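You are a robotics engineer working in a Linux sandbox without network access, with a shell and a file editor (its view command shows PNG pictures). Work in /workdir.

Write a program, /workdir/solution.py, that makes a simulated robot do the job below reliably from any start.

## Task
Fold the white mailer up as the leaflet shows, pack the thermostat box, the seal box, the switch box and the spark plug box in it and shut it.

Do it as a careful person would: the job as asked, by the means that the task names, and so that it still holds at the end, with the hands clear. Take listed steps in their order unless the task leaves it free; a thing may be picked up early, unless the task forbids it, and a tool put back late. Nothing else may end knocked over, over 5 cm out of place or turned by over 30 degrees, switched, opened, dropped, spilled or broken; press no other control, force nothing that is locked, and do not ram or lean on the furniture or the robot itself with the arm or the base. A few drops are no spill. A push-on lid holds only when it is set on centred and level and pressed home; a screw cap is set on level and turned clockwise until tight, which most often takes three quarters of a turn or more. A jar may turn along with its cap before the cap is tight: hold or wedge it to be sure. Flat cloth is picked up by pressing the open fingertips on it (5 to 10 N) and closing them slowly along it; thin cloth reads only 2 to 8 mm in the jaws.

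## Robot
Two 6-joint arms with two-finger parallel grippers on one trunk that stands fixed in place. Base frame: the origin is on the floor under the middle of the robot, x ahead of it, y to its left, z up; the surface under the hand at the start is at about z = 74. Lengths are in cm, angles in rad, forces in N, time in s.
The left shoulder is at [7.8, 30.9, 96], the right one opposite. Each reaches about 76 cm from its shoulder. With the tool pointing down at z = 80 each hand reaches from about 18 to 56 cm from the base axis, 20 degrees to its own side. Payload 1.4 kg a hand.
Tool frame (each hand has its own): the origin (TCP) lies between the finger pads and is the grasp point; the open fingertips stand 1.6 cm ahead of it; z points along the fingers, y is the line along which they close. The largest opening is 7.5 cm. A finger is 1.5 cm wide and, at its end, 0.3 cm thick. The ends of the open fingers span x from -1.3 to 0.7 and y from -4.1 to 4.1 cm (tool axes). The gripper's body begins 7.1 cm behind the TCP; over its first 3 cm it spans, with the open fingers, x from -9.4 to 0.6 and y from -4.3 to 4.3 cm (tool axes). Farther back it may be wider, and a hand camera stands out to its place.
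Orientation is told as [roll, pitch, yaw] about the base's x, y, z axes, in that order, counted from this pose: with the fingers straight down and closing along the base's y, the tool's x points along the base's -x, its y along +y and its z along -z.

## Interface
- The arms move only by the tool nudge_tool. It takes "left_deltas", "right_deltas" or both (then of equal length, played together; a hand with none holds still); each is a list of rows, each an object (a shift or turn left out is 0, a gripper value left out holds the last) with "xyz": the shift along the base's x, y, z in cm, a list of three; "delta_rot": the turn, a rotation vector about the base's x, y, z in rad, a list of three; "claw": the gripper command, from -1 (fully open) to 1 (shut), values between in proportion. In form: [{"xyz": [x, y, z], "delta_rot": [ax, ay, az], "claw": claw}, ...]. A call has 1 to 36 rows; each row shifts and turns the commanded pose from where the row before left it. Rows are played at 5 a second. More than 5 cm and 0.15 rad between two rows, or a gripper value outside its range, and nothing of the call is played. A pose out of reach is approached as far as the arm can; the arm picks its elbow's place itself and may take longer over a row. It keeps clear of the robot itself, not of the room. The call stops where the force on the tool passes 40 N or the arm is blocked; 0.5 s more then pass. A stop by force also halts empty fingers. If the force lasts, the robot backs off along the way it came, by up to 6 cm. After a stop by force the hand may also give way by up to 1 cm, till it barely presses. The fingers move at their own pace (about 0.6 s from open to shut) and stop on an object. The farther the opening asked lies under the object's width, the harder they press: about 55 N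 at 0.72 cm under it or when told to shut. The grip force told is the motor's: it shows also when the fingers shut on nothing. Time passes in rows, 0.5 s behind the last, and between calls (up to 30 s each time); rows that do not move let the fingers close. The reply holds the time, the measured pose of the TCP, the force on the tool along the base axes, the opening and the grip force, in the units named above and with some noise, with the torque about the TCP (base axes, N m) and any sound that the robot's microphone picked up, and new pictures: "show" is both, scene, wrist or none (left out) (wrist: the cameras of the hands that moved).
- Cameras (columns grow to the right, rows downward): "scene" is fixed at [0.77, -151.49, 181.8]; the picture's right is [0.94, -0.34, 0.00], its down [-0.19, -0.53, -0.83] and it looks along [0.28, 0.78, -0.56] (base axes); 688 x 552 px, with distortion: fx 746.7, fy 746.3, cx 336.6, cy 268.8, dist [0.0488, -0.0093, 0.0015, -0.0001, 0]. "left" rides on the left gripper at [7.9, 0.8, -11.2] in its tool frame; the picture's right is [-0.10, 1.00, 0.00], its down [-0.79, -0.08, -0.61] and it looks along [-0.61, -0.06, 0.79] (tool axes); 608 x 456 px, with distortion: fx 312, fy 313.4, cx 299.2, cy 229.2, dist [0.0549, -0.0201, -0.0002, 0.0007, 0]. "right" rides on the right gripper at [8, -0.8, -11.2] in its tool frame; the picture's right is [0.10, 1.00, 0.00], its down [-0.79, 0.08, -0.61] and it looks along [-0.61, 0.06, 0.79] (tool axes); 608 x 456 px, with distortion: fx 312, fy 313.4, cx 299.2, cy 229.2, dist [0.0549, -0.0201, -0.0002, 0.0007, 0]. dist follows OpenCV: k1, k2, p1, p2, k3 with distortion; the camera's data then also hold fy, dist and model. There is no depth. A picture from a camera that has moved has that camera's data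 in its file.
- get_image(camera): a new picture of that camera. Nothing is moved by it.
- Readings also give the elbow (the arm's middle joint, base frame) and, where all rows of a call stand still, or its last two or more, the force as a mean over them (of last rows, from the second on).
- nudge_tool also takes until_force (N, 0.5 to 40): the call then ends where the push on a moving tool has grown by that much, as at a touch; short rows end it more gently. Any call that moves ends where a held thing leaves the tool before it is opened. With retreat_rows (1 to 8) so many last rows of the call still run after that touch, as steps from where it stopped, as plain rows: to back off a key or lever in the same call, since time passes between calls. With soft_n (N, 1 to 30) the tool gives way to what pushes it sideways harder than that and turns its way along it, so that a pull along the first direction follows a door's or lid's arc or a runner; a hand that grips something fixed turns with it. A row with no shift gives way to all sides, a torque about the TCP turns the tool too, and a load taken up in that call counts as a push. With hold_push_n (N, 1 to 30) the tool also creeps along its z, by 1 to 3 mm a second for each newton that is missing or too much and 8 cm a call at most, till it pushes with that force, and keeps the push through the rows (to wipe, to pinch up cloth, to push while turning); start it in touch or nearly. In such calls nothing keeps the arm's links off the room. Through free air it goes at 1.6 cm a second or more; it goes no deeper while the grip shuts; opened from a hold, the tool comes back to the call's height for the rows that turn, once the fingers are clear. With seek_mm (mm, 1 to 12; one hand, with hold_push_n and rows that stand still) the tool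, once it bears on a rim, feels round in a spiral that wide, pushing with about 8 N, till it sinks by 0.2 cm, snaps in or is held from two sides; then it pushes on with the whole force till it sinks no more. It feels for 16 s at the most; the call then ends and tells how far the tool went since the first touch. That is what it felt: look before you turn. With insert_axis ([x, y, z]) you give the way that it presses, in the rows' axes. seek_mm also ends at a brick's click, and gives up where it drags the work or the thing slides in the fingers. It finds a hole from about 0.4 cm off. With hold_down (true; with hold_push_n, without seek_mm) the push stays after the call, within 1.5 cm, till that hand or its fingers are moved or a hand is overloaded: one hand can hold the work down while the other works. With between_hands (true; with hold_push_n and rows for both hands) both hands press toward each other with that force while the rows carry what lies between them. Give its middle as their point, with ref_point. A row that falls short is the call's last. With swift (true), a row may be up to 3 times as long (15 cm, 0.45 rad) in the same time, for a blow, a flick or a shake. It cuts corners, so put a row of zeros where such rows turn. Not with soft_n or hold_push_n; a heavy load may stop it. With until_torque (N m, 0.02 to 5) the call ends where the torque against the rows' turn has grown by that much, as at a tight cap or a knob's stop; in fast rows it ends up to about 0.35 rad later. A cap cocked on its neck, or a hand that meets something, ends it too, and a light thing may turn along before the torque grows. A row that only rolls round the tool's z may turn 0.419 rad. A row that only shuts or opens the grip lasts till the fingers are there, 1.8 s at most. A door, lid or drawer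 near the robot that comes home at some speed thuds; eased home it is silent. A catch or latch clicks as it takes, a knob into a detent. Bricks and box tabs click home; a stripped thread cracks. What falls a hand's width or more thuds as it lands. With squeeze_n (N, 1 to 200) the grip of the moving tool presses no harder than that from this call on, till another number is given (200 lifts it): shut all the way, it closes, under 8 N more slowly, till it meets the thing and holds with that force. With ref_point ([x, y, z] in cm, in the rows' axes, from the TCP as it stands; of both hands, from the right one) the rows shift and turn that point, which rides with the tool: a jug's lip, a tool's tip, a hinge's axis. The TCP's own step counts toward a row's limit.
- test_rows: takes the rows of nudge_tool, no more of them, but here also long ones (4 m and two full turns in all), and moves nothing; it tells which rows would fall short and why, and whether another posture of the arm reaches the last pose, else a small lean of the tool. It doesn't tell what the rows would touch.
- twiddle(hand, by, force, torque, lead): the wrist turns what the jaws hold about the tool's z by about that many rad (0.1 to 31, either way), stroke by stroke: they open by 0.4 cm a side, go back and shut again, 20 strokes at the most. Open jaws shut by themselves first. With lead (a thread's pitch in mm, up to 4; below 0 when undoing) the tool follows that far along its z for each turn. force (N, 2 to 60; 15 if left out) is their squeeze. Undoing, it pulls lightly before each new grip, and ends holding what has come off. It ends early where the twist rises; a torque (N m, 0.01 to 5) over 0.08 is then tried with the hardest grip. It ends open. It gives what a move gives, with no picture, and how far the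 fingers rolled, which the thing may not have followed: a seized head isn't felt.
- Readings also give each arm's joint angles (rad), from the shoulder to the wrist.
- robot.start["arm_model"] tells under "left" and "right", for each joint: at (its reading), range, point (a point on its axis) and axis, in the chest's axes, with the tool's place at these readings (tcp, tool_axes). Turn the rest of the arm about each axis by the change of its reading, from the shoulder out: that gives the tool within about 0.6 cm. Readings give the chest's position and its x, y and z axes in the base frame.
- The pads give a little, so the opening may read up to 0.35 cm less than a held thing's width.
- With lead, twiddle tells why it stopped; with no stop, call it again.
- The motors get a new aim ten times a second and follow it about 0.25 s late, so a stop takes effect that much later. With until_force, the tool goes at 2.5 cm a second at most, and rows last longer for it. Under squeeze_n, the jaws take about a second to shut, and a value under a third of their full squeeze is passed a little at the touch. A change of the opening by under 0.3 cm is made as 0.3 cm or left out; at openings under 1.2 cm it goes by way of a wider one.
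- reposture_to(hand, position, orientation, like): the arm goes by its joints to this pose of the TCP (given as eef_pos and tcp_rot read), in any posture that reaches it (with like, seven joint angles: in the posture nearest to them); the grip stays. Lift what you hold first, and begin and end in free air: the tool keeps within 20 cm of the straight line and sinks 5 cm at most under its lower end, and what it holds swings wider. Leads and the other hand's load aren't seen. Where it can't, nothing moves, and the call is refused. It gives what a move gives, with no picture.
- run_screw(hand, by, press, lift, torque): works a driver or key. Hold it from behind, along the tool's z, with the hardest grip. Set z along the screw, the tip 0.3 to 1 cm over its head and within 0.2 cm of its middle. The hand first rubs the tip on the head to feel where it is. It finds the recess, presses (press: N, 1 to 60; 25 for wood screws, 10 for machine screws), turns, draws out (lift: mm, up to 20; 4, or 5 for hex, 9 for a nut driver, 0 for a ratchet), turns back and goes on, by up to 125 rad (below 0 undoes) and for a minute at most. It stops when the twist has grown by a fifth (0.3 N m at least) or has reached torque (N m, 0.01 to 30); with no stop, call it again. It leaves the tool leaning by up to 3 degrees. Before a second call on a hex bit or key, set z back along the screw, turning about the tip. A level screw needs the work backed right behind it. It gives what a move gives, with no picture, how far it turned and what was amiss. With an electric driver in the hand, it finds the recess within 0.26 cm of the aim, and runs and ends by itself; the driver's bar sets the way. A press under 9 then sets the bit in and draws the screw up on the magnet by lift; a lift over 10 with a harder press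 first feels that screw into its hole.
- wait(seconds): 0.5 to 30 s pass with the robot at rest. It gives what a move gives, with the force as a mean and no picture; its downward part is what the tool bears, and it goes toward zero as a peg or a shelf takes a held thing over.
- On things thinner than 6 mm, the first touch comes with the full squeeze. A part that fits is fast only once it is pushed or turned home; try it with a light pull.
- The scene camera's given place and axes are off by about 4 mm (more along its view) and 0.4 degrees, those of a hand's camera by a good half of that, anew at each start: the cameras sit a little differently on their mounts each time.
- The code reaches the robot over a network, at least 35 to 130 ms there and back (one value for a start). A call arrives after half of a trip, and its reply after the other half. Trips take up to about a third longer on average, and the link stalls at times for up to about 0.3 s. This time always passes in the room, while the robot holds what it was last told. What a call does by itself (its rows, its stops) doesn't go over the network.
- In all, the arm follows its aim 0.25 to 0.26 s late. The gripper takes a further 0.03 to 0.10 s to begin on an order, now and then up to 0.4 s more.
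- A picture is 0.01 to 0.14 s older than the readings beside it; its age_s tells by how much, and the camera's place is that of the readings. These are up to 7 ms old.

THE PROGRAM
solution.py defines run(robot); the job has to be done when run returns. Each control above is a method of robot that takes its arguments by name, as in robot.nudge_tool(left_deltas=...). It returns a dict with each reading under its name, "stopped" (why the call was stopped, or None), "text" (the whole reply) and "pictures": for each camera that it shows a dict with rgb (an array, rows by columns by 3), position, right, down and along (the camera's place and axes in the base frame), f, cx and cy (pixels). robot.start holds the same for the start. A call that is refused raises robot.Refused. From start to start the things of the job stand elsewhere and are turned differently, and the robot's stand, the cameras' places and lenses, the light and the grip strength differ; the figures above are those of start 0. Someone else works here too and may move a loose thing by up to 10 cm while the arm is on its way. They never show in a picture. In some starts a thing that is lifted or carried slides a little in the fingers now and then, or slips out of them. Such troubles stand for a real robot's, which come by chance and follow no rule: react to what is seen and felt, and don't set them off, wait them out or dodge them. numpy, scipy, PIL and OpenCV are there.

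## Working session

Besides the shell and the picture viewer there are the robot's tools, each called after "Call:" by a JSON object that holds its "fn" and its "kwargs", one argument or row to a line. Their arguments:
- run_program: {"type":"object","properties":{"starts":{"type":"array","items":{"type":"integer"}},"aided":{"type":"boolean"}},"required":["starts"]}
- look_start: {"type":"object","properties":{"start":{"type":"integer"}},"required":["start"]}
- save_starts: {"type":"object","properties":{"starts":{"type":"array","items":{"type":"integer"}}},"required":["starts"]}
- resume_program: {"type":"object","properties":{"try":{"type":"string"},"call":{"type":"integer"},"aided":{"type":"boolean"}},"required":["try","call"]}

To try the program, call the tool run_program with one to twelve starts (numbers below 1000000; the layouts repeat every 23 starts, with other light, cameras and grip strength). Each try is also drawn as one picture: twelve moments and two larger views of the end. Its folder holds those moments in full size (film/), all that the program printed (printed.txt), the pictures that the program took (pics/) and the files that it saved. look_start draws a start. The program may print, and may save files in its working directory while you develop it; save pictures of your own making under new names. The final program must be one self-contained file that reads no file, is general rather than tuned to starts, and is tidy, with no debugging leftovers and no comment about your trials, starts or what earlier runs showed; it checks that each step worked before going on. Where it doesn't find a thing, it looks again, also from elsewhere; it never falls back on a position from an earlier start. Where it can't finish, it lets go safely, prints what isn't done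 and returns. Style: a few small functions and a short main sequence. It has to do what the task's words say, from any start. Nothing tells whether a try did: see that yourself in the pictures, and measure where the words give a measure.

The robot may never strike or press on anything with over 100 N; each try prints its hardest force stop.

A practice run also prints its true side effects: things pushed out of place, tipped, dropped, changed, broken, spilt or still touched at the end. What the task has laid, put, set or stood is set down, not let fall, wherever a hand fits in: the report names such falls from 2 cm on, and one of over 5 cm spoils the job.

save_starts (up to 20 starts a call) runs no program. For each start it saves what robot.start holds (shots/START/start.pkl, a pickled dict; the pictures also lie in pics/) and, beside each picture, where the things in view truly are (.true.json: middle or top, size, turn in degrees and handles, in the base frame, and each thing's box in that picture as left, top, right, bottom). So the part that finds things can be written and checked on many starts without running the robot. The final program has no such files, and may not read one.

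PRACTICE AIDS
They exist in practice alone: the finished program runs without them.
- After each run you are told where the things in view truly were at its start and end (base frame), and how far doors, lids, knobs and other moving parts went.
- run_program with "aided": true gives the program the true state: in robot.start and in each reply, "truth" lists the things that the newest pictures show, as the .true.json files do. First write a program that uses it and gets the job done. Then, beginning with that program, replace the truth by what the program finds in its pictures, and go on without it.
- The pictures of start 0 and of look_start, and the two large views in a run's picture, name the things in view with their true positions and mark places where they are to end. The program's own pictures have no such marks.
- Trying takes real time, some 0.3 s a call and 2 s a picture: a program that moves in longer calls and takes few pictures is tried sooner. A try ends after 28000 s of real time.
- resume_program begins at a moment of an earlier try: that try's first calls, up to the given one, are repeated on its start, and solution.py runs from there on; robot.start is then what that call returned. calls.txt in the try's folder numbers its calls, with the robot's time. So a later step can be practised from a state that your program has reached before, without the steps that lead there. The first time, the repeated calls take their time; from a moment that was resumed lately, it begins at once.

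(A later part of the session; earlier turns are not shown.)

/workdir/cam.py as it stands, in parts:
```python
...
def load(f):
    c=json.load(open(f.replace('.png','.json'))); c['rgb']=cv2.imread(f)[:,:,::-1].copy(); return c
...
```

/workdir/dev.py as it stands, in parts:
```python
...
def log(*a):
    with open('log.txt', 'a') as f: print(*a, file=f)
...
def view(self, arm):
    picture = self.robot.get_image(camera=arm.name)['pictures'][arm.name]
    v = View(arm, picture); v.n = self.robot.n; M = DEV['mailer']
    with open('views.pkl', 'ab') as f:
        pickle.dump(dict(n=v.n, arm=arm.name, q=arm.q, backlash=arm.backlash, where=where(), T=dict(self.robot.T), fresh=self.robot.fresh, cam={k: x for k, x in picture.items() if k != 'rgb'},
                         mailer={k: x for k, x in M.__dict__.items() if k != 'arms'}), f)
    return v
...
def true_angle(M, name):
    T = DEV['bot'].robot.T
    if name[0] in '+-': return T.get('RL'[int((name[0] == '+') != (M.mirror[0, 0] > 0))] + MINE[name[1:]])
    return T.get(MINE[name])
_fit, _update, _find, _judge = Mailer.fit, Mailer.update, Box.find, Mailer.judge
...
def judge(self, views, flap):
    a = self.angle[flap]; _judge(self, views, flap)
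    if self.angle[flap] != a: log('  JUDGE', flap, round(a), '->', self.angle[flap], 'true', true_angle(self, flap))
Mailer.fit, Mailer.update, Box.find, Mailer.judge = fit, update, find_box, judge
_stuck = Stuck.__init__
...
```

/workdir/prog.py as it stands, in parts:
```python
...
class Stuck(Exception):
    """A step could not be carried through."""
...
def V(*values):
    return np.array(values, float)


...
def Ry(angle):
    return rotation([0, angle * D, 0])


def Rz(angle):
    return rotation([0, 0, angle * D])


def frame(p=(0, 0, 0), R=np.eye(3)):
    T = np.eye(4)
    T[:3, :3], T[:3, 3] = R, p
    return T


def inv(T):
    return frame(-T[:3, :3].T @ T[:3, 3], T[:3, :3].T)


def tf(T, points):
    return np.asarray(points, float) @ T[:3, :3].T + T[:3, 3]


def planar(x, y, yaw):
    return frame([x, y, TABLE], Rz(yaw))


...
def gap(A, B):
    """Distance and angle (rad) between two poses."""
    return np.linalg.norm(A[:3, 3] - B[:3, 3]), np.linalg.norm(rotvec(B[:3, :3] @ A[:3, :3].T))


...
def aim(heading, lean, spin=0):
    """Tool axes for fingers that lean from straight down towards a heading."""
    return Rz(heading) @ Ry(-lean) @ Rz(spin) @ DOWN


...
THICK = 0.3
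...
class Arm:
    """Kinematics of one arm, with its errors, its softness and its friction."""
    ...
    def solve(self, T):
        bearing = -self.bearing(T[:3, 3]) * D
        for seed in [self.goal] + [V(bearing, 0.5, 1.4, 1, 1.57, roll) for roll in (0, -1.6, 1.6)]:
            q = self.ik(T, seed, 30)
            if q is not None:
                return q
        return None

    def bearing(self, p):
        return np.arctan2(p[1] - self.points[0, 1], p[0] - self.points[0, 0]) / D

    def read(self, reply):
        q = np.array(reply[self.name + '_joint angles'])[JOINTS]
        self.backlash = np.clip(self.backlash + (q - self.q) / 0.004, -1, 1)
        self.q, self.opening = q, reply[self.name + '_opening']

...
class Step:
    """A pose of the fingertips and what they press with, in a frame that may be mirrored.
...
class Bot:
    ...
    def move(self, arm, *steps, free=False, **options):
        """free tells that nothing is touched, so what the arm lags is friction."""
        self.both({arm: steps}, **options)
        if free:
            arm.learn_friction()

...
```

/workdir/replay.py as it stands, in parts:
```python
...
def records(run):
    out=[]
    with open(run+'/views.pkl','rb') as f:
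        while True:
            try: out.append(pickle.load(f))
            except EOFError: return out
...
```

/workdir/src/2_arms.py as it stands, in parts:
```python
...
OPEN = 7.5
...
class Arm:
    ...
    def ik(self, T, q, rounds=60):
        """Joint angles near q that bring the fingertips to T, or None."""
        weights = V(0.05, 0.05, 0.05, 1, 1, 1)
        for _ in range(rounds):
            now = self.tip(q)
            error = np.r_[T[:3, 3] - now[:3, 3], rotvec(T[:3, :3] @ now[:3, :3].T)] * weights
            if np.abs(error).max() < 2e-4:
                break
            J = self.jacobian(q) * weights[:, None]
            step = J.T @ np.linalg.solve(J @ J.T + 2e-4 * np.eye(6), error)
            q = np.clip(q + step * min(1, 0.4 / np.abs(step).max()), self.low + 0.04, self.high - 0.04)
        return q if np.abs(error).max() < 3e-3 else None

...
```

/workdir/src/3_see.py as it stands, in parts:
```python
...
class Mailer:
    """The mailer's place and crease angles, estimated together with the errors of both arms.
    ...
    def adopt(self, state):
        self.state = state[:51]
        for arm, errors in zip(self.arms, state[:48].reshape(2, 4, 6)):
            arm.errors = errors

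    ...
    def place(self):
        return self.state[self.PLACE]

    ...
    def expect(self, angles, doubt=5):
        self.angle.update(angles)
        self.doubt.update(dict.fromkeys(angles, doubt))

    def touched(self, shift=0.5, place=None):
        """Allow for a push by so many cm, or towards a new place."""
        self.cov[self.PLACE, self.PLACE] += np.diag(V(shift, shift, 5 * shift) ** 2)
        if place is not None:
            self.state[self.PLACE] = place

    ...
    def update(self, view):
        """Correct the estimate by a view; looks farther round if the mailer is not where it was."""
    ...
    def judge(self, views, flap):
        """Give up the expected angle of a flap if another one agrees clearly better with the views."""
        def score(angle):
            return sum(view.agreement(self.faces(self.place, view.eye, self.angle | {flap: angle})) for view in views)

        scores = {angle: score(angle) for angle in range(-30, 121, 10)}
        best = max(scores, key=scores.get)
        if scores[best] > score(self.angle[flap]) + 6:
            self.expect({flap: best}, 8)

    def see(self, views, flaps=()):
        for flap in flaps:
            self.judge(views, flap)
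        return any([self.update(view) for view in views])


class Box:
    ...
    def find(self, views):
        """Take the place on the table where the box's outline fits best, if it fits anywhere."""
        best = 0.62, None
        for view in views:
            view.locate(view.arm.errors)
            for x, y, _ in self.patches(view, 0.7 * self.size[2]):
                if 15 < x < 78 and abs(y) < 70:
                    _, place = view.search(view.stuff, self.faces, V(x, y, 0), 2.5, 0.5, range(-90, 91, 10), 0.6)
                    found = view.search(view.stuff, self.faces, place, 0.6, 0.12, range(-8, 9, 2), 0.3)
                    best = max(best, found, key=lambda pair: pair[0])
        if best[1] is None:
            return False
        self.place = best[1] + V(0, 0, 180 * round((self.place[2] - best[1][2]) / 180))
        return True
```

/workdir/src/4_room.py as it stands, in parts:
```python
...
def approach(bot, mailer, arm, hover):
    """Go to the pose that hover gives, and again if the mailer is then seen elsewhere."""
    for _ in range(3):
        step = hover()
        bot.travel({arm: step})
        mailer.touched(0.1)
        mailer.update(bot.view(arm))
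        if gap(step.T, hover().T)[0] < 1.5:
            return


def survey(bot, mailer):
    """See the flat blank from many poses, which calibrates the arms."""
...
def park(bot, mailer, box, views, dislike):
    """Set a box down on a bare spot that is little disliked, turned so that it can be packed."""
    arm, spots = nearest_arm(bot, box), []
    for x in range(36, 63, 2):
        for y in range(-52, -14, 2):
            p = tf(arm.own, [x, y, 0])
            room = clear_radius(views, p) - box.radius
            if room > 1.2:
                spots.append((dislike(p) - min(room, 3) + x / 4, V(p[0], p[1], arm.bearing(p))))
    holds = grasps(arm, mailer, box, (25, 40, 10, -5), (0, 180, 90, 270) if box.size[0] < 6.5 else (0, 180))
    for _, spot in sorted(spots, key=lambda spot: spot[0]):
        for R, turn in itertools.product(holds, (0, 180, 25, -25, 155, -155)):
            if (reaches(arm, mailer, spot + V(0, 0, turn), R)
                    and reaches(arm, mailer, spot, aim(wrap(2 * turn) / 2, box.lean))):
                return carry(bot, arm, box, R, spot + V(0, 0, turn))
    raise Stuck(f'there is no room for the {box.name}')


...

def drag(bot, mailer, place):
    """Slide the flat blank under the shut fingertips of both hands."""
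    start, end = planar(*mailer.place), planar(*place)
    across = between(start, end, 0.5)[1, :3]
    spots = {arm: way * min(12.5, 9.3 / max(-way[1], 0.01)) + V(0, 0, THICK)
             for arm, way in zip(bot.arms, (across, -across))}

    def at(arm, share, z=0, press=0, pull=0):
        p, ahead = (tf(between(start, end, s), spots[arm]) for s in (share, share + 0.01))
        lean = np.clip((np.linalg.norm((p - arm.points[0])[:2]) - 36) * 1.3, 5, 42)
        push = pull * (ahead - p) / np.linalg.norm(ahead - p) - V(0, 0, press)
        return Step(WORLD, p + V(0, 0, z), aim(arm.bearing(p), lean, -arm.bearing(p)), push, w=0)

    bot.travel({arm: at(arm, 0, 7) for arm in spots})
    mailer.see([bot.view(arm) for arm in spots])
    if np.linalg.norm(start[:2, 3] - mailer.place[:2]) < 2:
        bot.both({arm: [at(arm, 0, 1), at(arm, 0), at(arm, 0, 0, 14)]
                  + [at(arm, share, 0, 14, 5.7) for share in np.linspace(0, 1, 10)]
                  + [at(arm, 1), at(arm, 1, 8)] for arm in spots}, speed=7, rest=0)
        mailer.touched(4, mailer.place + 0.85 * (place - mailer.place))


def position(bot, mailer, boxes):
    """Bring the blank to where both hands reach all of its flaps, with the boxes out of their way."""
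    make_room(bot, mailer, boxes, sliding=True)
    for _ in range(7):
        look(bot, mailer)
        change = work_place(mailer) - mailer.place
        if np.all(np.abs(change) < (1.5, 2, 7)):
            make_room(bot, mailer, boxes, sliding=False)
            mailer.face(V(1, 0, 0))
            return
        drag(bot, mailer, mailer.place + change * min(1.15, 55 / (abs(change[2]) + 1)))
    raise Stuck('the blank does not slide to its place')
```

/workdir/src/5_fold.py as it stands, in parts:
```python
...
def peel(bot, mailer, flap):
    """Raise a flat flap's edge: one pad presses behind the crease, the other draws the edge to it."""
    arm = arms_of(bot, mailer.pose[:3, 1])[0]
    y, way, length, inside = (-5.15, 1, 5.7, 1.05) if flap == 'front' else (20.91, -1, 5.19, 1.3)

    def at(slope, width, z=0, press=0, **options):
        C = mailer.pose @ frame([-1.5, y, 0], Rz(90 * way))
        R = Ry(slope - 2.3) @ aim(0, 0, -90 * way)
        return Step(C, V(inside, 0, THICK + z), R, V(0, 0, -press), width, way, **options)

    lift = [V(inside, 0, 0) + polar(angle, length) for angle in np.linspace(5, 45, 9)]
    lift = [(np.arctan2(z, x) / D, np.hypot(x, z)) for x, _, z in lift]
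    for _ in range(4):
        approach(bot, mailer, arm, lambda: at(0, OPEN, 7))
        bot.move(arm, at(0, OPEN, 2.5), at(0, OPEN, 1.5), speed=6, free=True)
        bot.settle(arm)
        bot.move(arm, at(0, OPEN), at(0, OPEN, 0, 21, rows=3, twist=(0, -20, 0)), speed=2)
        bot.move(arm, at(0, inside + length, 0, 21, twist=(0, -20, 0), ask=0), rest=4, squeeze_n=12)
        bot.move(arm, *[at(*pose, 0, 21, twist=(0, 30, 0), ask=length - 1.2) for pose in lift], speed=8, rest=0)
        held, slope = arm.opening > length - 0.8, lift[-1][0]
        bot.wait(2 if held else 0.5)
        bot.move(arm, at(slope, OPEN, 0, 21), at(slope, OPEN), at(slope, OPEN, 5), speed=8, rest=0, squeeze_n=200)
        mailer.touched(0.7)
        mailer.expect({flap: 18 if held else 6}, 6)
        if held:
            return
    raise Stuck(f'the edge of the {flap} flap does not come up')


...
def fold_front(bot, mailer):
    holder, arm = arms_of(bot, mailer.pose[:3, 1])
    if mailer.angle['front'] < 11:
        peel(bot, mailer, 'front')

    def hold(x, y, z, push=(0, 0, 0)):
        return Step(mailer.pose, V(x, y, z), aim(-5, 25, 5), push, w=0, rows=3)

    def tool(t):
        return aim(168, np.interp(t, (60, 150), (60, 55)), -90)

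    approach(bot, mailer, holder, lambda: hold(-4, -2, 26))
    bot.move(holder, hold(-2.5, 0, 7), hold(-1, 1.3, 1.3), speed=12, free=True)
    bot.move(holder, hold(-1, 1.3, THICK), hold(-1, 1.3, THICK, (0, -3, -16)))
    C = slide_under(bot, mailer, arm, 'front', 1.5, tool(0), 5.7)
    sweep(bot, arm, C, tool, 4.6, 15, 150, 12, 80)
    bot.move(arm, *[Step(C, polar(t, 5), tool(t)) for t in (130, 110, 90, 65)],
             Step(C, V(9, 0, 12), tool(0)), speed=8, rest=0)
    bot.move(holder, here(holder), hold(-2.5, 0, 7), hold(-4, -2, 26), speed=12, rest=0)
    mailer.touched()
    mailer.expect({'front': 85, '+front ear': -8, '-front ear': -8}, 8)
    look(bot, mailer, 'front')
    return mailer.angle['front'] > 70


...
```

```bash
cd /workdir && cat mock.py | head -80; cat replay.py; grep -n "peel:101[12]" runs/051_start0/log.txt | cut -c1-170; grep -n "drag:967" runs/051_start0/log.txt | cut -c1-200
```

```text
import sys,pickle,json,glob,os
import prog
from shape import *
np.set_printoptions(precision=1,suppress=True,linewidth=200)
def truth(n):
    T={}
    for f in sorted(glob.glob(f'shots/{n}/pics/*.true.json')):
        for t in json.load(open(f))['things']:
            if 'now' not in t and 'centre' in t: T[t['name']]=t
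    return T
def block(c,size,yaw): return tf(frame(c,Rz(yaw)),box((-.5,.5),(-.5,.5),(-.5,.5))*size)
class Mock:
    class Refused(Exception): pass
    def __init__(s,start,every=3):
        s.start=pickle.load(open(f'shots/{start}/start.pkl','rb'));s.arms={n:Arm(s.start,n) for n in ('left','right')}
        for a in s.arms.values(): a.qc=a.at.copy()
        s.t=0;s.n=0;s.every=every;s.T=truth(start);s.low=[];s.pics=0;s.last=None
        s.others={k:block(t['centre'],t['size'],t['yaw']) for k,t in s.T.items() if not k.endswith((' box','mailer')) and 'size' in t}
    def reply(s):
        r=dict(stopped=None,text='heard: click',clock=s.t,pictures={});w=[x[0] for x in s.stack()]
        for n,a in s.arms.items():
            q=np.zeros(7);q[JOINTS]=a.q;r[n+'_joint angles']=list(q);o=a.opening
            if o<.1:
                if 'pick' in w: o=s.local('pick','width')
                if {'take_front','take_tuck'}&set(w): o=.25
                if 'take_wall' in w: o=.9
            if 'peel' in w: o=max(o,5.5)
            if o!=a.opening and s.moved==n and 'pick' in w: a.floor=o
            if 'release' in w and s.moved==n: a.floor=0
            if getattr(a,'floor',0): o=a.opening=max(a.opening,a.floor)
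            r[n+'_opening']=o
        return r
    def to(s,a,T):
        a.command=T;a.errors=np.zeros((4,6));q=a.ik(T@frame(TIP),a.qc)
        if q is None: s.say('unreachable',a.name,T[:3,3])
        else: a.qc=q
        if a.ideal: a.q=a.ideal.pop(0)
    def say(s,*a):
        o=' '.join(map(str,('  ',[f'{n}:{l}' for n,l in s.stack()][::-1])+a)).replace("'",'')
        print(o)
    def check(s,worst):
        P={n:arm_pieces(a,a.qc,a.opening) for n,a in s.arms.items()}
        d=dist(P['left'],P['right'],3)
        if d[1]:
            m=d[0]-(2 if 'm4' in d else 1.2 if 'm5' in d else 0)
            if m<worst.get('arms',(.8,))[0]: worst['arms']=(round(float(m),1),)+d[1:]
        w=[x[0] for x in s.stack()];travel=s.local('travel','goals') is not None
        M=s.mailer;pl=folded(M.angle)
        panels={k:tf(M.pose@pl[k],[(x,y,z) for x,y in PANELS[k][3] for z in (0,.3)]) for k in PANELS}
        mine=s.local('pack','box') or s.local('park','box');boxes={b.name[:6]:block([*b.place[:2],74+b.size[2]/2],b.size,b.place[2]) for b in s.boxes if b is not mine and not getattr(b,'gone',0)}
        for n,a in s.arms.items():
            if n not in s.active: continue
            errors=s.bot.arms[n=='right'].errors;a.errors=errors
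            q=a.q+(errors[:3]*a.error_terms(a.q)).sum(0)
            H=arm_pieces(a,q,a.opening)
            if s.bot.carrying and getattr(a,'floor',0) and mine: H['load']=tf(a.tip(a.q)@frame(R=s.held.T),box((-.5,.5),(-.5,.5),(0,1))*mine.size-[0,0,.8])
            if s.local('pick','R') is not None: s.held=s.local('pick','R')
            if not {'position','survey','pack'}&set(w):
                for v in H.values():
                    if v[:,2].min()<77.4: s.low.append((w[-1],v[v[:,2]<77.4][:,:2]))
            if min(v[:,2].min() for v in H.values())<108:
                hard={k:v for k,v in H.items() if travel or k[0]!='f' or k=='fore'}
                for name,things,parts,lim in (('',panels if travel or 'ALL' in os.environ else {},hard,.7),('',s.others,H,1),('',boxes,H,.4)):
                    for pn,pv in things.items():
                        d=dist(parts,{pn:pv},lim)
                        if d[1] and d[0]<worst.get(n[0]+' '+pn,(9,))[0]: worst[n[0]+' '+pn]=(round(float(d[0]),1),d[1])
            del P[n]['upper'];d=dist(P[n],BODY,1.2)
            if d[1] and d[0]<worst.get(n+' body',(9,))[0]: worst[n+' body']=(round(float(d[0]),1),d[1])
            z,k=min((v[:,2].min()-74,k) for k,v in H.items() if k[:2] not in('f0','f1','lo'))
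            if a.tip(a.q)[2,3]>73.6 and z<worst.get(n+' table',(.4,))[0]: worst[n+' table']=(round(float(z),1),k)
    def frames(s):
        f=sys._getframe()
        while f:
            if f.f_code.co_filename.endswith('prog.py'): yield f
            f=f.f_back
    def local(s,fn,name): return next((f.f_locals.get(name) for f in s.frames() if f.f_code.co_name==fn),None)
    def stack(s): return [(f.f_code.co_name,f.f_lineno) for f in s.frames() if f.f_code.co_name not in('send','move','travel','both','play','run','attempt','firmly')]
    def nudge_tool(s,left_deltas=None,right_deltas=None,**kw):
        w={};n=len(left_deltas or right_deltas);s.n+=1;s.moved='left' if left_deltas else 'right'
        s.active=[k for k,r in (('left',left_deltas),('right',right_deltas)) if r]
import sys,pickle,glob,cv2,json,os
import numpy as np
from prog import *
np.set_printoptions(precision=2,suppress=True,linewidth=200)
def records(run):
    out=[]
    with open(run+'/views.pkl','rb') as f:
        while True:
            try: out.append(pickle.load(f))
            except EOFError: return out
def start_of(run): return pickle.load(open(sorted(glob.glob(run+'/ck*.pkl'))[0],'rb'))['start']
def rgb_of(run,r,recs):
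    files=sorted(f for f in glob.glob(run+'/pics/*.png') if not f.endswith('scene.png') and not os.path.basename(f).startswith('000'))
    files=files[-len(recs):]
    return cv2.imread(files[[x['n'] for x in recs].index(r['n'])])[:,:,::-1].copy()
def setup(run):
    st=start_of(run);arms=[Arm(st,n) for n in ('left','right')];return arms,Mailer(arms),records(run)
def view_of(run,r,recs,arms,M=None):
    if M is not None:
        M.__dict__.update(pickle.loads(pickle.dumps(r['mailer'])));M.adopt(M.state)
    a=arms[r['arm']=='right'];a.q=r['q'];a.backlash=r['backlash'];rgb=rgb_of(run,r,recs);v=View(a,dict(r['cam'],rgb=rgb));v.rgb=rgb;return v
def draw(v,M,boxes=()):
    im=v.rgb[:,:,::-1].copy();v.locate(v.arm.errors)
    for f in M.faces(M.place,v.eye)+[f for b in boxes for f in b.faces(b.place)]:
        P=np.vstack([np.linspace(a,b,6) for a,b in zip(f,np.roll(f,-1,0))])
        cv2.polylines(im,[np.int32(v.pixels(P)*8)],True,(0,0,255),1,cv2.LINE_AA,3)
    return im
if __name__=='__main__':
    run=glob.glob('runs/'+sys.argv[1]+'*')[0];arms,M,recs=setup(run);ims=[]
    for n in map(int,sys.argv[2].split(',')):
        r=next(x for x in recs if x['n']==n);v=view_of(run,r,recs,arms,M);ok=M.update(v);im=draw(v,M)
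        cv2.putText(im,'%d %s'%(n,ok),(5,20),0,.7,(0,255,255),2);ims.append(im)
        if 'CARD' in os.environ: ims.append(cv2.cvtColor(np.uint8(np.nan_to_num(np.clip(getattr(v,os.environ['CARD']),0,1)*255,nan=90)),cv2.COLOR_GRAY2BGR))
    k=2 if len(ims)<=4 else 3
    ims+=[ims[0]*0]*(-len(ims)%k);cv2.imwrite('/tmp/a.png',np.vstack([np.hstack(ims[i:i+k]) for i in range(0,len(ims),k)]))
109:110 t174 fold_back:1058>peel:1011 L(-1.5 -7.6 -0.2)e(-0.0 -0.1 -0.3)F(0 -2 22)o6.91 |  
110:111 t179 fold_back:1058>peel:1012 L(-1.6 -6.1 1.3)e(-0.1 0.7 -0.9)F(1 -1 15)o4.52 | F=8 
121:122 t196 fold_back:1058>peel:1011 L(-1.1 -7.5 -0.3)e(0.4 -0.0 -0.4)F(-0 -1 20)o6.17 |  
122:123 t200 fold_back:1058>peel:1012 L(-1.4 -6.9 1.6)e(0.1 -0.2 -0.6)F(1 -4 15)o5.35 | F=46 
132:133 t217 fold_back:1058>peel:1011 L(-1.4 23.2 -0.1)e(0.1 0.4 -0.3)F(0 1 22)o6.16 |  
133:134 t220 fold_back:1058>peel:1012 L(-1.4 22.4 1.4)e(0.1 0.3 -0.6)F(1 2 20)o4.79 | M(39.6 3.3 6 z0.2 t0) T=37 
55:55 t90 position:983>drag:967 L(8.9 19.0 8.2)e(0.6 0.1 -0.1)F(-0 -0 -2)o0.00 R(-11.0 8.3 8.2)e(0.2 -0.0 -0.1)F(-1 -1 -2)o0.00 | M(39.5 3.1 10 z0.2 t0) 
62:62 t102 position:983>drag:967 L(4.0 11.8 8.3)e(0.3 -0.1 -0.0)F(-1 -0 -1)o0.00 R(-2.0 -9.4 8.1)e(0.4 -0.3 -0.2)F(-1 0 -2)o0.00 | M(39.7 3.1 8 z0.2 t0) 
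69:69 t114 position:983>drag:967 L(3.0 12.3 8.2)e(0.3 0.1 -0.1)F(0 1 -2)o0.00 R(-2.0 -9.5 8.3)e(0.2 -0.5 -0.0)F(0 -0 -1)o0.00 | M(39.8 3.0 6 z0.2 t0) 
```

```bash
cd /workdir && cat > /tmp/lay.py <<'E'
import json,glob
for n in range(23):
    T={}
    for f in sorted(glob.glob(f'shots/{n}/pics/*.true.json')):
        for t in json.load(open(f))['things']:
            if 'now' not in t and 'centre' in t: T[t['name']]=t
    m=T.get('white mailer')
    print(n,'M(%.0f %.0f %.0f)'%(*m['centre'][:2],m['yaw']),' '.join('%s(%.0f %.0f)'%(k[:5],*t['centre'][:2]) for k,t in T.items() if 'mailer' not in k))
E
python3 /tmp/lay.py; python3 - <<'E'
import pickle
s=pickle.load(open('shots/0/start.pkl','rb'));print(s['arm_model']['left']['range'])
E
sed -n '80,200p' mock.py
```

```text
0 M(49 -4 39) therm(61 18) seal (57 29) switc(52 -44) spark(41 -54)
1 M(49 -5 -63) therm(39 33) seal (66 23) switc(49 -29) spark(37 -31) nail (61 -35)
2 M(45 7 176) therm(56 35) seal (35 37) switc(50 -29) spark(60 -44)
3 M(50 5 110) therm(52 25) seal (62 26) switc(38 -17) spark(52 -39)
4 M(46 -12 -146) therm(40 30) seal (36 11) switc(38 -32) spark(31 -39)
5 M(48 3 108) therm(46 27) seal (63 32) switc(45 -21) spark(42 -38)
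6 M(44 12 103) therm(52 46) seal (31 45) switc(43 -14) spark(45 -38)
7 M(54 -4 101) therm(38 24) seal (52 30) switc(40 -26) spark(51 -50)
8 M(47 4 -61) therm(50 43) seal (47 25) switc(42 -16) spark(41 -27)
9 M(39 -4 -91) therm(35 28) seal (53 32) switc(41 -31) spark(46 -42)
10 M(42 -3 -86) therm(50 18) seal (53 31) switc(36 -35) spark(33 -55) nail (56 -45)
11 M(49 -0 107) therm(30 35) seal (44 33) switc(52 -46) spark(33 -33)
12 M(53 -2 42) therm(55 26) seal (56 49) switc(40 -31) spark(57 -30)
13 M(52 -5 65) therm(40 35) seal (53 38) switc(44 -42) spark(34 -44)
14 M(50 8 179) therm(65 26) seal (47 40) switc(53 -39) spark(57 -27)
15 M(42 12 -156) therm(40 48) seal (39 37) switc(34 -25) spark(32 -14)
16 M(43 -8 102) therm(42 23) seal (31 33) switc(40 -44) spark(32 -36)
17 M(44 4 34) therm(47 43) seal (52 30) switc(43 -40) spark(47 -27)
18 M(52 19 152) therm(47 44) seal (62 33) switc(50 -21) spark(56 -39)
19 M(47 3 175) therm(52 34) seal (47 46) switc(39 -33) spark(49 -43)
20 M(49 -7 163) therm(42 21) seal (45 33) switc(48 -41) spark(60 -34) nail (61 -50)
21 M(47 -12 -29) therm(55 25) seal (60 34) switc(36 -44) spark(50 -35)
22 M(42 10 141) therm(54 27) seal (44 40) switc(25 -36) spark(43 -42)
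[[-2.58309, 3.01942], [-1.53589, 2.05949], [0.0, 0.0], [0.03491, 3.05433], [-1.53589, 1.53589], [0.03491, 3.10669], [-2.05949, 2.05949]]
        s.active=[k for k,r in (('left',left_deltas),('right',right_deltas)) if r]
        for k in range(n):
            for a,rows in ((s.arms['left'],left_deltas),(s.arms['right'],right_deltas)):
                if rows:
                    r=rows[k];s.to(a,frame(a.command[:3,3]+r['xyz'],rotation(r['delta_rot'])@a.command[:3,:3]));a.opening=max((1-r['claw'])*3.75,getattr(a,'floor',0))
                    if s.local('release','by'): a.opening=(1-r['claw'])*3.75
            if s.every and (n-1-k)%s.every==0: s.check(w)
        s.t+=n*.2+.6
        if w: s.say(w)
        return s.reply()
    def wait(s,seconds): s.t+=seconds;return s.reply()
def simulate(start,every=3,stop=None):
    r=Mock(start,every);bot=Bot(r);r.bot=bot;r.mailer=mailer=Mailer(bot.arms);steps=job(bot);r.boxes=steps[1][2]
    t=r.T['white mailer'];mailer.state[48:51]=[*t['centre'][:2],t['yaw']]
    for b in r.boxes: t=r.T[b.name];b.place=V(*t['centre'][:2],t['yaw'])
    def view(s,arm): r.pics+=1;return None
    Bot.view=view;Mailer.update=lambda s,v:True;Mailer.judge=lambda *a:None
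    Box.find=lambda s,views:not getattr(s,'gone',0)
    Box.patches=lambda s,v,h:[mailer.pose[:3,3]]
    def rel(bot,arm,by=1.1):
        b=r.local('pack','box');bot.carrying=False
        if b and not r.local('park','box'): b.gone=1
        if r.local('park','box'): b=r.local('park','box');print('   park',b.name,b.place,'->',r.local('carry','place'),'in pack' if r.local('pack','box') else '');b.gone=0
        r.arms[arm.name].floor=0;bot.grip(arm,min(OPEN,arm.opening+by))
    prog.release=rel
    def clear(views,p):
        pl=folded({});things=list(r.others.values())+[block([*b.place[:2],75],b.size,b.place[2]) for b in r.boxes]+[tf(mailer.pose,[(x,y,0) for x,y in PANELS[k][3]]) for k in PANELS]
        d=min(-cv2.pointPolygonTest(cv2.convexHull(np.float32(v[:,:2])),(float(p[0]),float(p[1])),True) for v in things)
        return min(d-.5,p[0]-(33 if start%23 in(14,18) else 26),51-p[1],p[1]+55,11.5)
    prog.clear_radius=clear
    for a in r.arms.values(): a.ideal=[]
    order=Arm.order.__dict__.get('orig',Arm.order);memo={}
    def noting(s,q,wrench): o=order(s,q,wrench);memo[o.tobytes()]=q;return o
    noting.orig=order;Arm.order=noting
    send=Bot.send.__dict__.get('orig',Bot.send)
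    def sending(s,orders,**kw):
        T={a:a.command for a in orders}
        for k in range(len(next(iter(orders.values())))):
            P={a:a.chain(O[k][0])[0] for a,O in orders.items()};parts=1+int(max(np.max(V(*gap(T[a],P[a]))/V(4.8,.145)) for a in P));T=P
            for a,O in orders.items(): r.arms[a.name].ideal+=[memo.get(O[k][0].tobytes(),a.goal)]*parts
        return send(s,orders,**kw)
    sending.orig=send;Bot.send=sending
    Arm.learn_friction=lambda s:None
    for name,fn,*args in steps:
        try: ok=fn(bot,mailer,*args)
        except Stuck as e:
            import traceback;print('FAIL',name,e,[f'{f.name}:{f.lineno}' for f in traceback.extract_tb(e.__traceback__)][1:]);break
        if ok is False: print('   not ok',name)
        if stop and stop in name: break
    print('start',start,'time',round(r.t),'calls',r.n,'pics',r.pics,'place',mailer.place)
    return r
if __name__=='__main__':
    for n in sys.argv[1].split(','): simulate(int(n),int(os.environ.get('EVERY',3)),sys.argv[2] if len(sys.argv)>2 else None)
```

```bash
cd /workdir && python3 - <<'E'
import re
p='src/4_room.py';s=open(p).read()
a=s.index('def drag(');b=s.index('def position(')
s=s[:a]+'''def drag(bot, mailer, place):
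    """Slide the blank under the open fingertips of one hand."""
    middle = (mailer.place + place) / 2
    arm = bot.left if (middle[1] if mailer.angle['back'] < 35 else -place[1]) > 0 else bot.right
    R = aim(arm.bearing(middle) + 20 * arm.own[1, 1] - middle[2], 35)
    spot, pads = V(0, -1.5, THICK), V(0, -1.5, 0) + V([3.5], [-3.5]) * R[:, 1]

    def at(place, z=0, **options):
        return Step(planar(*place), spot + V(0, 0, z), R, w=7, **options)

    def sliding(here, ahead):
        ways = tf(inv(planar(*here)) @ planar(*ahead), pads) - pads
        pulls = 4 * ways / np.linalg.norm(ways, axis=1)[:, None]
        return at(here, push=pulls.sum(0) - V(0, 0, 16), twist=np.cross(pads - spot, pulls).sum(0))

    approach(bot, mailer, arm, lambda: at(mailer.place, 7))
    start = mailer.place.copy()
    way = np.linspace(start, place, 9)
    bot.move(arm, at(start, 1), at(start), at(start, push=(0, 0, -16)), speed=7)
    bot.move(arm, *[sliding(p, p + (place - start) / 50) for p in way], speed=7)
    bot.move(arm, at(place), at(place, 8), speed=9, rest=0)
    mailer.touched(3, place)


'''+s[b:]
s=s.replace("change * min(1.15, 55 / (abs(change[2]) + 1))","change * min(1, 65 / (abs(change[2]) + 1))")
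s=s.replace("""        mailer.touched(0.1)
        mailer.update(bot.view(arm))
        if gap(step.T, hover().T)[0] < 1.5:
            return
""","""        mailer.touched(0.1)
        if not mailer.update(bot.view(arm)):
            break
        if gap(step.T, hover().T)[0] < 1.5:
            return
    raise Stuck('the mailer is not where it was')
""")
open(p,'w').write(s)
p='src/3_see.py';s=open(p).read()
s=s.replace('''        if scores[best] > score(self.angle[flap]) + 6:
            self.expect({flap: best}, 8)

    def see(self, views, flaps=()):
        for flap in flaps:
            self.judge(views, flap)
        return any([self.update(view) for view in views])
''','''        better = scores[best] > score(self.angle[flap]) + 6
        if better:
            self.expect({flap: best}, 8)
        return better

    def see(self, views, flaps=()):
        found = any([self.update(view) for view in views])
        if any([self.judge(views, flap) for flap in flaps]):
            found = any([self.update(view) for view in views])
        return found
''')
s=s.replace("if 15 < x < 78 and abs(y) < 70:","if 15 < x < 76 and abs(y) < 62:")
open(p,'w').write(s)
p='src/5_fold.py';s=open(p).read()
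s=s.replace("rest=4, squeeze_n=12)","rest=4, squeeze_n=8)")
open(p,'w').write(s)
p='dev.py';s=open(p).read()
s=s.replace("""    a = self.angle[flap]; _judge(self, views, flap)
    if self.angle[flap] != a: log('  JUDGE', flap, round(a), '->', self.angle[flap], 'true', true_angle(self, flap))
""","""    a = self.angle[flap]; r = _judge(self, views, flap)
    if r: log('  JUDGE', flap, round(a), '->', self.angle[flap], 'true', true_angle(self, flap))
    return r
""")
open(p,'w').write(s)
E
./build && cat > /tmp/t.py <<'E'
import sys;sys.path.insert(0,'/workdir')
from replay import *
ck=pickle.load(open('runs/051_start14/ck02.pkl','rb'))
arms=[Arm(ck['start'],n) for n in ('left','right')]
for a,d in zip(arms,ck['arms']): a.__dict__.update(d)
M=Mailer(arms);M.__dict__.update(ck['mailer']);M.adopt(M.state);arm=arms[1]
print(M.place, arm.low, arm.high)
for z in (0,2.5,5,7):
    C = M.pose @ frame([-1.5, -5.15, 0], Rz(90));R = Ry( - 2.3) @ aim(0, 0, -90)
    st=Step(C, V(1.05, 0, THICK + z), R, V(0, 0, 0), 7.5, 1)
    print(z,st.T[:3,3],arm.solve(st.T))
E
cd /workdir && python3 /tmp/t.py
```

```text
[  40.88   -1.97 -181.5 ] [-2.58 -1.54  0.03 -1.54  0.03 -2.06] [3.02 2.06 3.05 1.54 3.11 2.06]
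0 [39.59  5.91 74.15] [0.76 1.37 0.49 1.32 1.62 0.78]
2.5 [39.59  5.91 76.65] [0.76 1.36 0.41 1.41 1.62 0.78]
5 [39.59  5.91 79.15] None
7 [39.59  5.91 81.15] None
```

```bash
cd /workdir && python3 - <<'E'
p='src/2_arms.py';s=open(p).read()
s=s.replace("return q if np.abs(error).max() < 3e-3 else None","return q if np.abs(error).max() < 0.015 else None")
open(p,'w').write(s)
p='src/5_fold.py';s=open(p).read()
s=s.replace("C = mailer.pose @ frame([-1.5, y, 0], Rz(90 * way))","C = mailer.pose @ frame([-3, y, 0], Rz(90 * way))")
s=s.replace("approach(bot, mailer, arm, lambda: at(0, OPEN, 7))","approach(bot, mailer, arm, lambda: at(10 * way, OPEN, 6.5))")
s=s.replace("return mailer.angle['front'] > 70","return 70 < mailer.angle['front'] < 110")
open(p,'w').write(s)
E
./build && sed -i "s/Mailer.judge=lambda \*a:None/Mailer.judge=lambda *a:False/" mock.py && EVERY=4 python3 mock.py 0,1,3,4,6,9,14,18 'back wall' 2>&1 | cut -c1-200; STOP='' ./build dev
```

```text
   park thermostat box [61.3 17.5  8. ] -> [54.  44.  16.3] 
start 0 time 183 calls 65 pics 40 place [39.5  3.   0. ]
   park thermostat box [  38.8   33.1 -150. ] -> [ 54.   44.  196.3] 
   park switch box [ 49.  -29.2  60. ] -> [ 36. -48. -31.] 
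   park spark plug box [ 37.1 -30.9 148. ] -> [ 46.  -44.  160.7] 
start 1 time 226 calls 85 pics 50 place [39.5  3.   0. ]
   park thermostat box [ 52.1  24.6 -96. ] -> [36. 44. 25.] 
   park switch box [ 37.8 -17.3  65. ] -> [ 36.  -50.  -33.7] 
   park spark plug box [  51.7  -38.8 -155. ] -> [ 54.  -48.  159.4] 
start 3 time 228 calls 85 pics 50 place [ 40.4  -2.3 174.1]
   park switch box [ 37.8 -31.7 127. ] -> [ 36.  -50.  -33.7] 
   park seal box [ 36.1  10.7 -91. ] -> [36. 44. 25.] 
   park thermostat box [40.1 29.8 40. ] -> [48.  44.  18.4] 
   park spark plug box [  30.8  -39.3 -169. ] -> [ 54.  -46.  161.6] 
start 4 time 253 calls 95 pics 55 place [  39.5   -3.  -180. ]
   park switch box [  42.6  -14.4 -168. ] -> [ 36.  -50.  146.3] 
   park spark plug box [ 44.7 -37.8 114. ] -> [ 54.  -46.  161.6] 
start 6 time 218 calls 80 pics 48 place [ 39.5  -3.  180. ]
   park switch box [ 40.7 -30.8  60. ] -> [ 36.  -50.  -33.7] 
   park thermostat box [ 35.1  28.5 165. ] -> [ 36.  44. 205.] 
   park seal box [ 52.8  32.2 -61. ] -> [48.  44.  18.4] 
   park spark plug box [ 45.7 -41.7 151. ] -> [ 56.  -36.  173.1] 
start 9 time 261 calls 100 pics 58 place [  39.5   -3.  -180. ]
   park switch box [  53.3  -39.1 -143. ] -> [ 38. -50. -32.] 
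   park seal box [46.7 40.5 47. ] -> [38.  46.  26.6] 
start 14 time 204 calls 75 pics 45 place [ 39.5  -3.  180. ]
   park switch box [ 49.5 -20.8  24. ] -> [ 38. -50. -32.] 
start 18 time 184 calls 65 pics 40 place [ 39.5  -3.  180. ]
```

```bash
cd /workdir && grep -c . runs/051_start0/log.txt; python3 - <<'E'
import pickle,sys
sys.path.insert(0,'/workdir')
from replay import *
for run in ('051_start0','051_start9'):
    recs=records('runs/'+run)
    print([r['n'] for r in recs if 'scan' in r['where'] and r['arm']=='left'])
E
CARD=stuff python3 replay.py 051_start0 74,77
```

```text
189
[35, 38, 41, 44, 47, 74, 77, 80, 83, 86, 98, 101]
[35, 38, 50, 53, 56, 59, 62, 103, 106, 109, 112, 115, 127, 130, 133, 136, 139, 151, 154, 166, 169]
```

View /tmp/a.png

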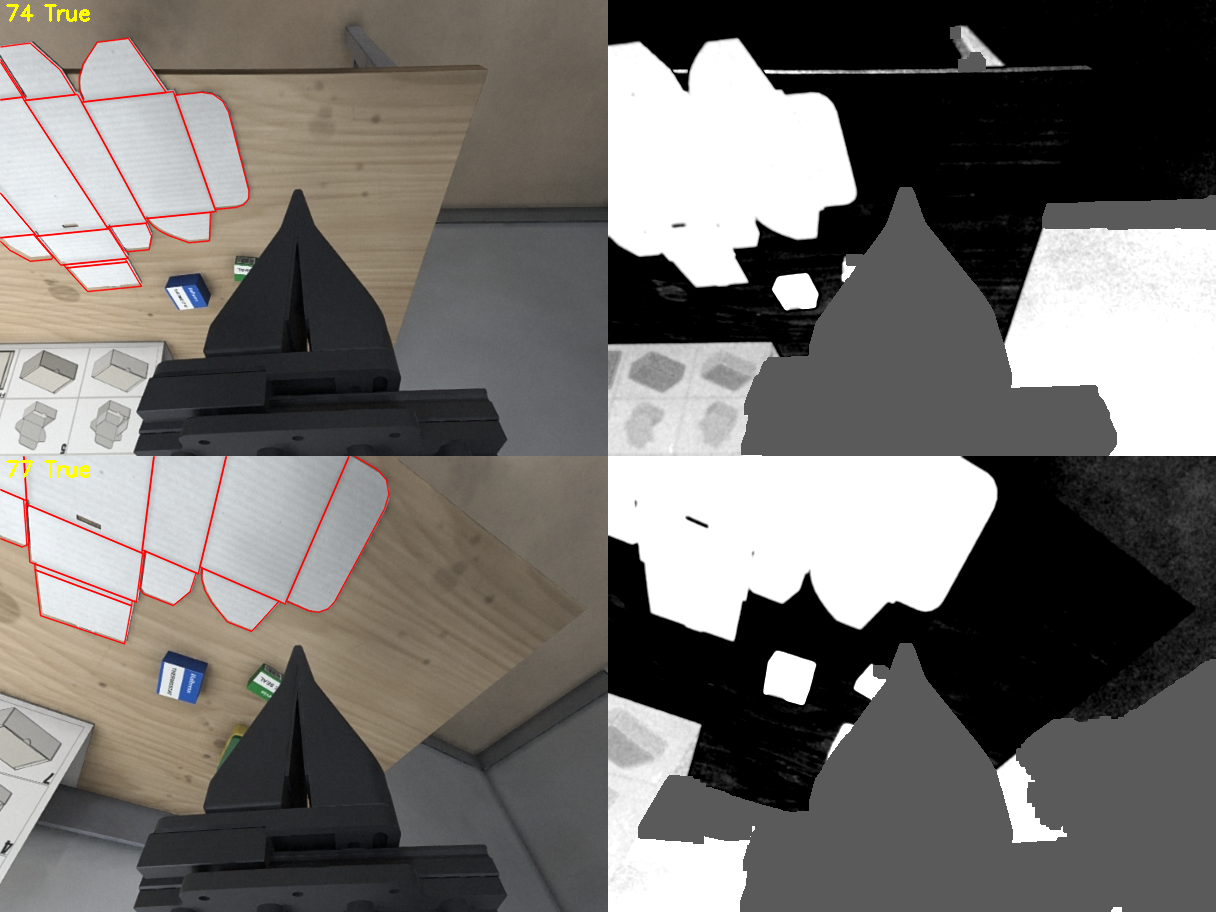

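```bash
cd /workdir && sed -i 's/for x in range(36, 63, 2):/for x in range(37, 64, 2):/; s/for y in range(-52, -14, 2):/for y in range(-47, -14, 2):/' src/4_room.py && ./build && sed -i 's/,51-p\[1\],p\[1\]+55,11.5)/,11.5)/; s/p\[0\]-(33 if start%23 in(14,18) else 26),//' mock.py && EVERY=6 python3 mock.py $(seq -s, 0 22) 'room' 2>&1 | cut -c1-150 | grep -v '^start' | awk '/park/{n++;next}{print}END{print n}'; STOP='' ./build dev
cat > L <<'E'
#!/bin/bash
# ./L run start [from-pattern] [to-pattern] : compact log
f=runs/$1_start$2/log.txt
sed -n "/${3:-^}/,/${4:-ZZZZ}/p" $f | grep -v 'scan:\|settle:\|go_home' | sed -E 's/>(travel|grip|wait|rise|sweep|approach|slide_under):[0-9]+/>\1/g; s/(position|make_room|fold_side|fold_back|fold_front|pack|fetch|park|carry|fold_wing):[0-9]+>//g; s/ cpu [0-9.]+//; s/ \| +$//; s/ t[0-9]+ / /' | cut -c1-${W:-190}
E
chmod +x L
cat > S <<'E'
#!/bin/bash
# ./S run : summary of each start
for d in runs/$1_start*; do echo "== $d $(grep -o '^[0-9]* t[0-9]*' $d/log.txt | tail -1) peels $(grep -c 'peel:[0-9]*>wait' $d/log.txt) drags $(grep -c 'drag:[0-9]*>approach:[0-9]*>travel' $d/log.txt)"; grep -E '^(##|STUCK|NOT OK|  JUDGE|CRASH|END|STOPPED)|see . .* NO err|>>' $d/log.txt | grep -v "heard: click'\]$" | awk '/^##/{h=$0;next}{if(h)print h;h="";print}' | sed -E 's/ [LR]\([^|]*\|//; s/ cpu [0-9.]+//' | cut -c1-${W:-200} | head -${N:-14}; done
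E
chmod +x S
```

```text
63
```

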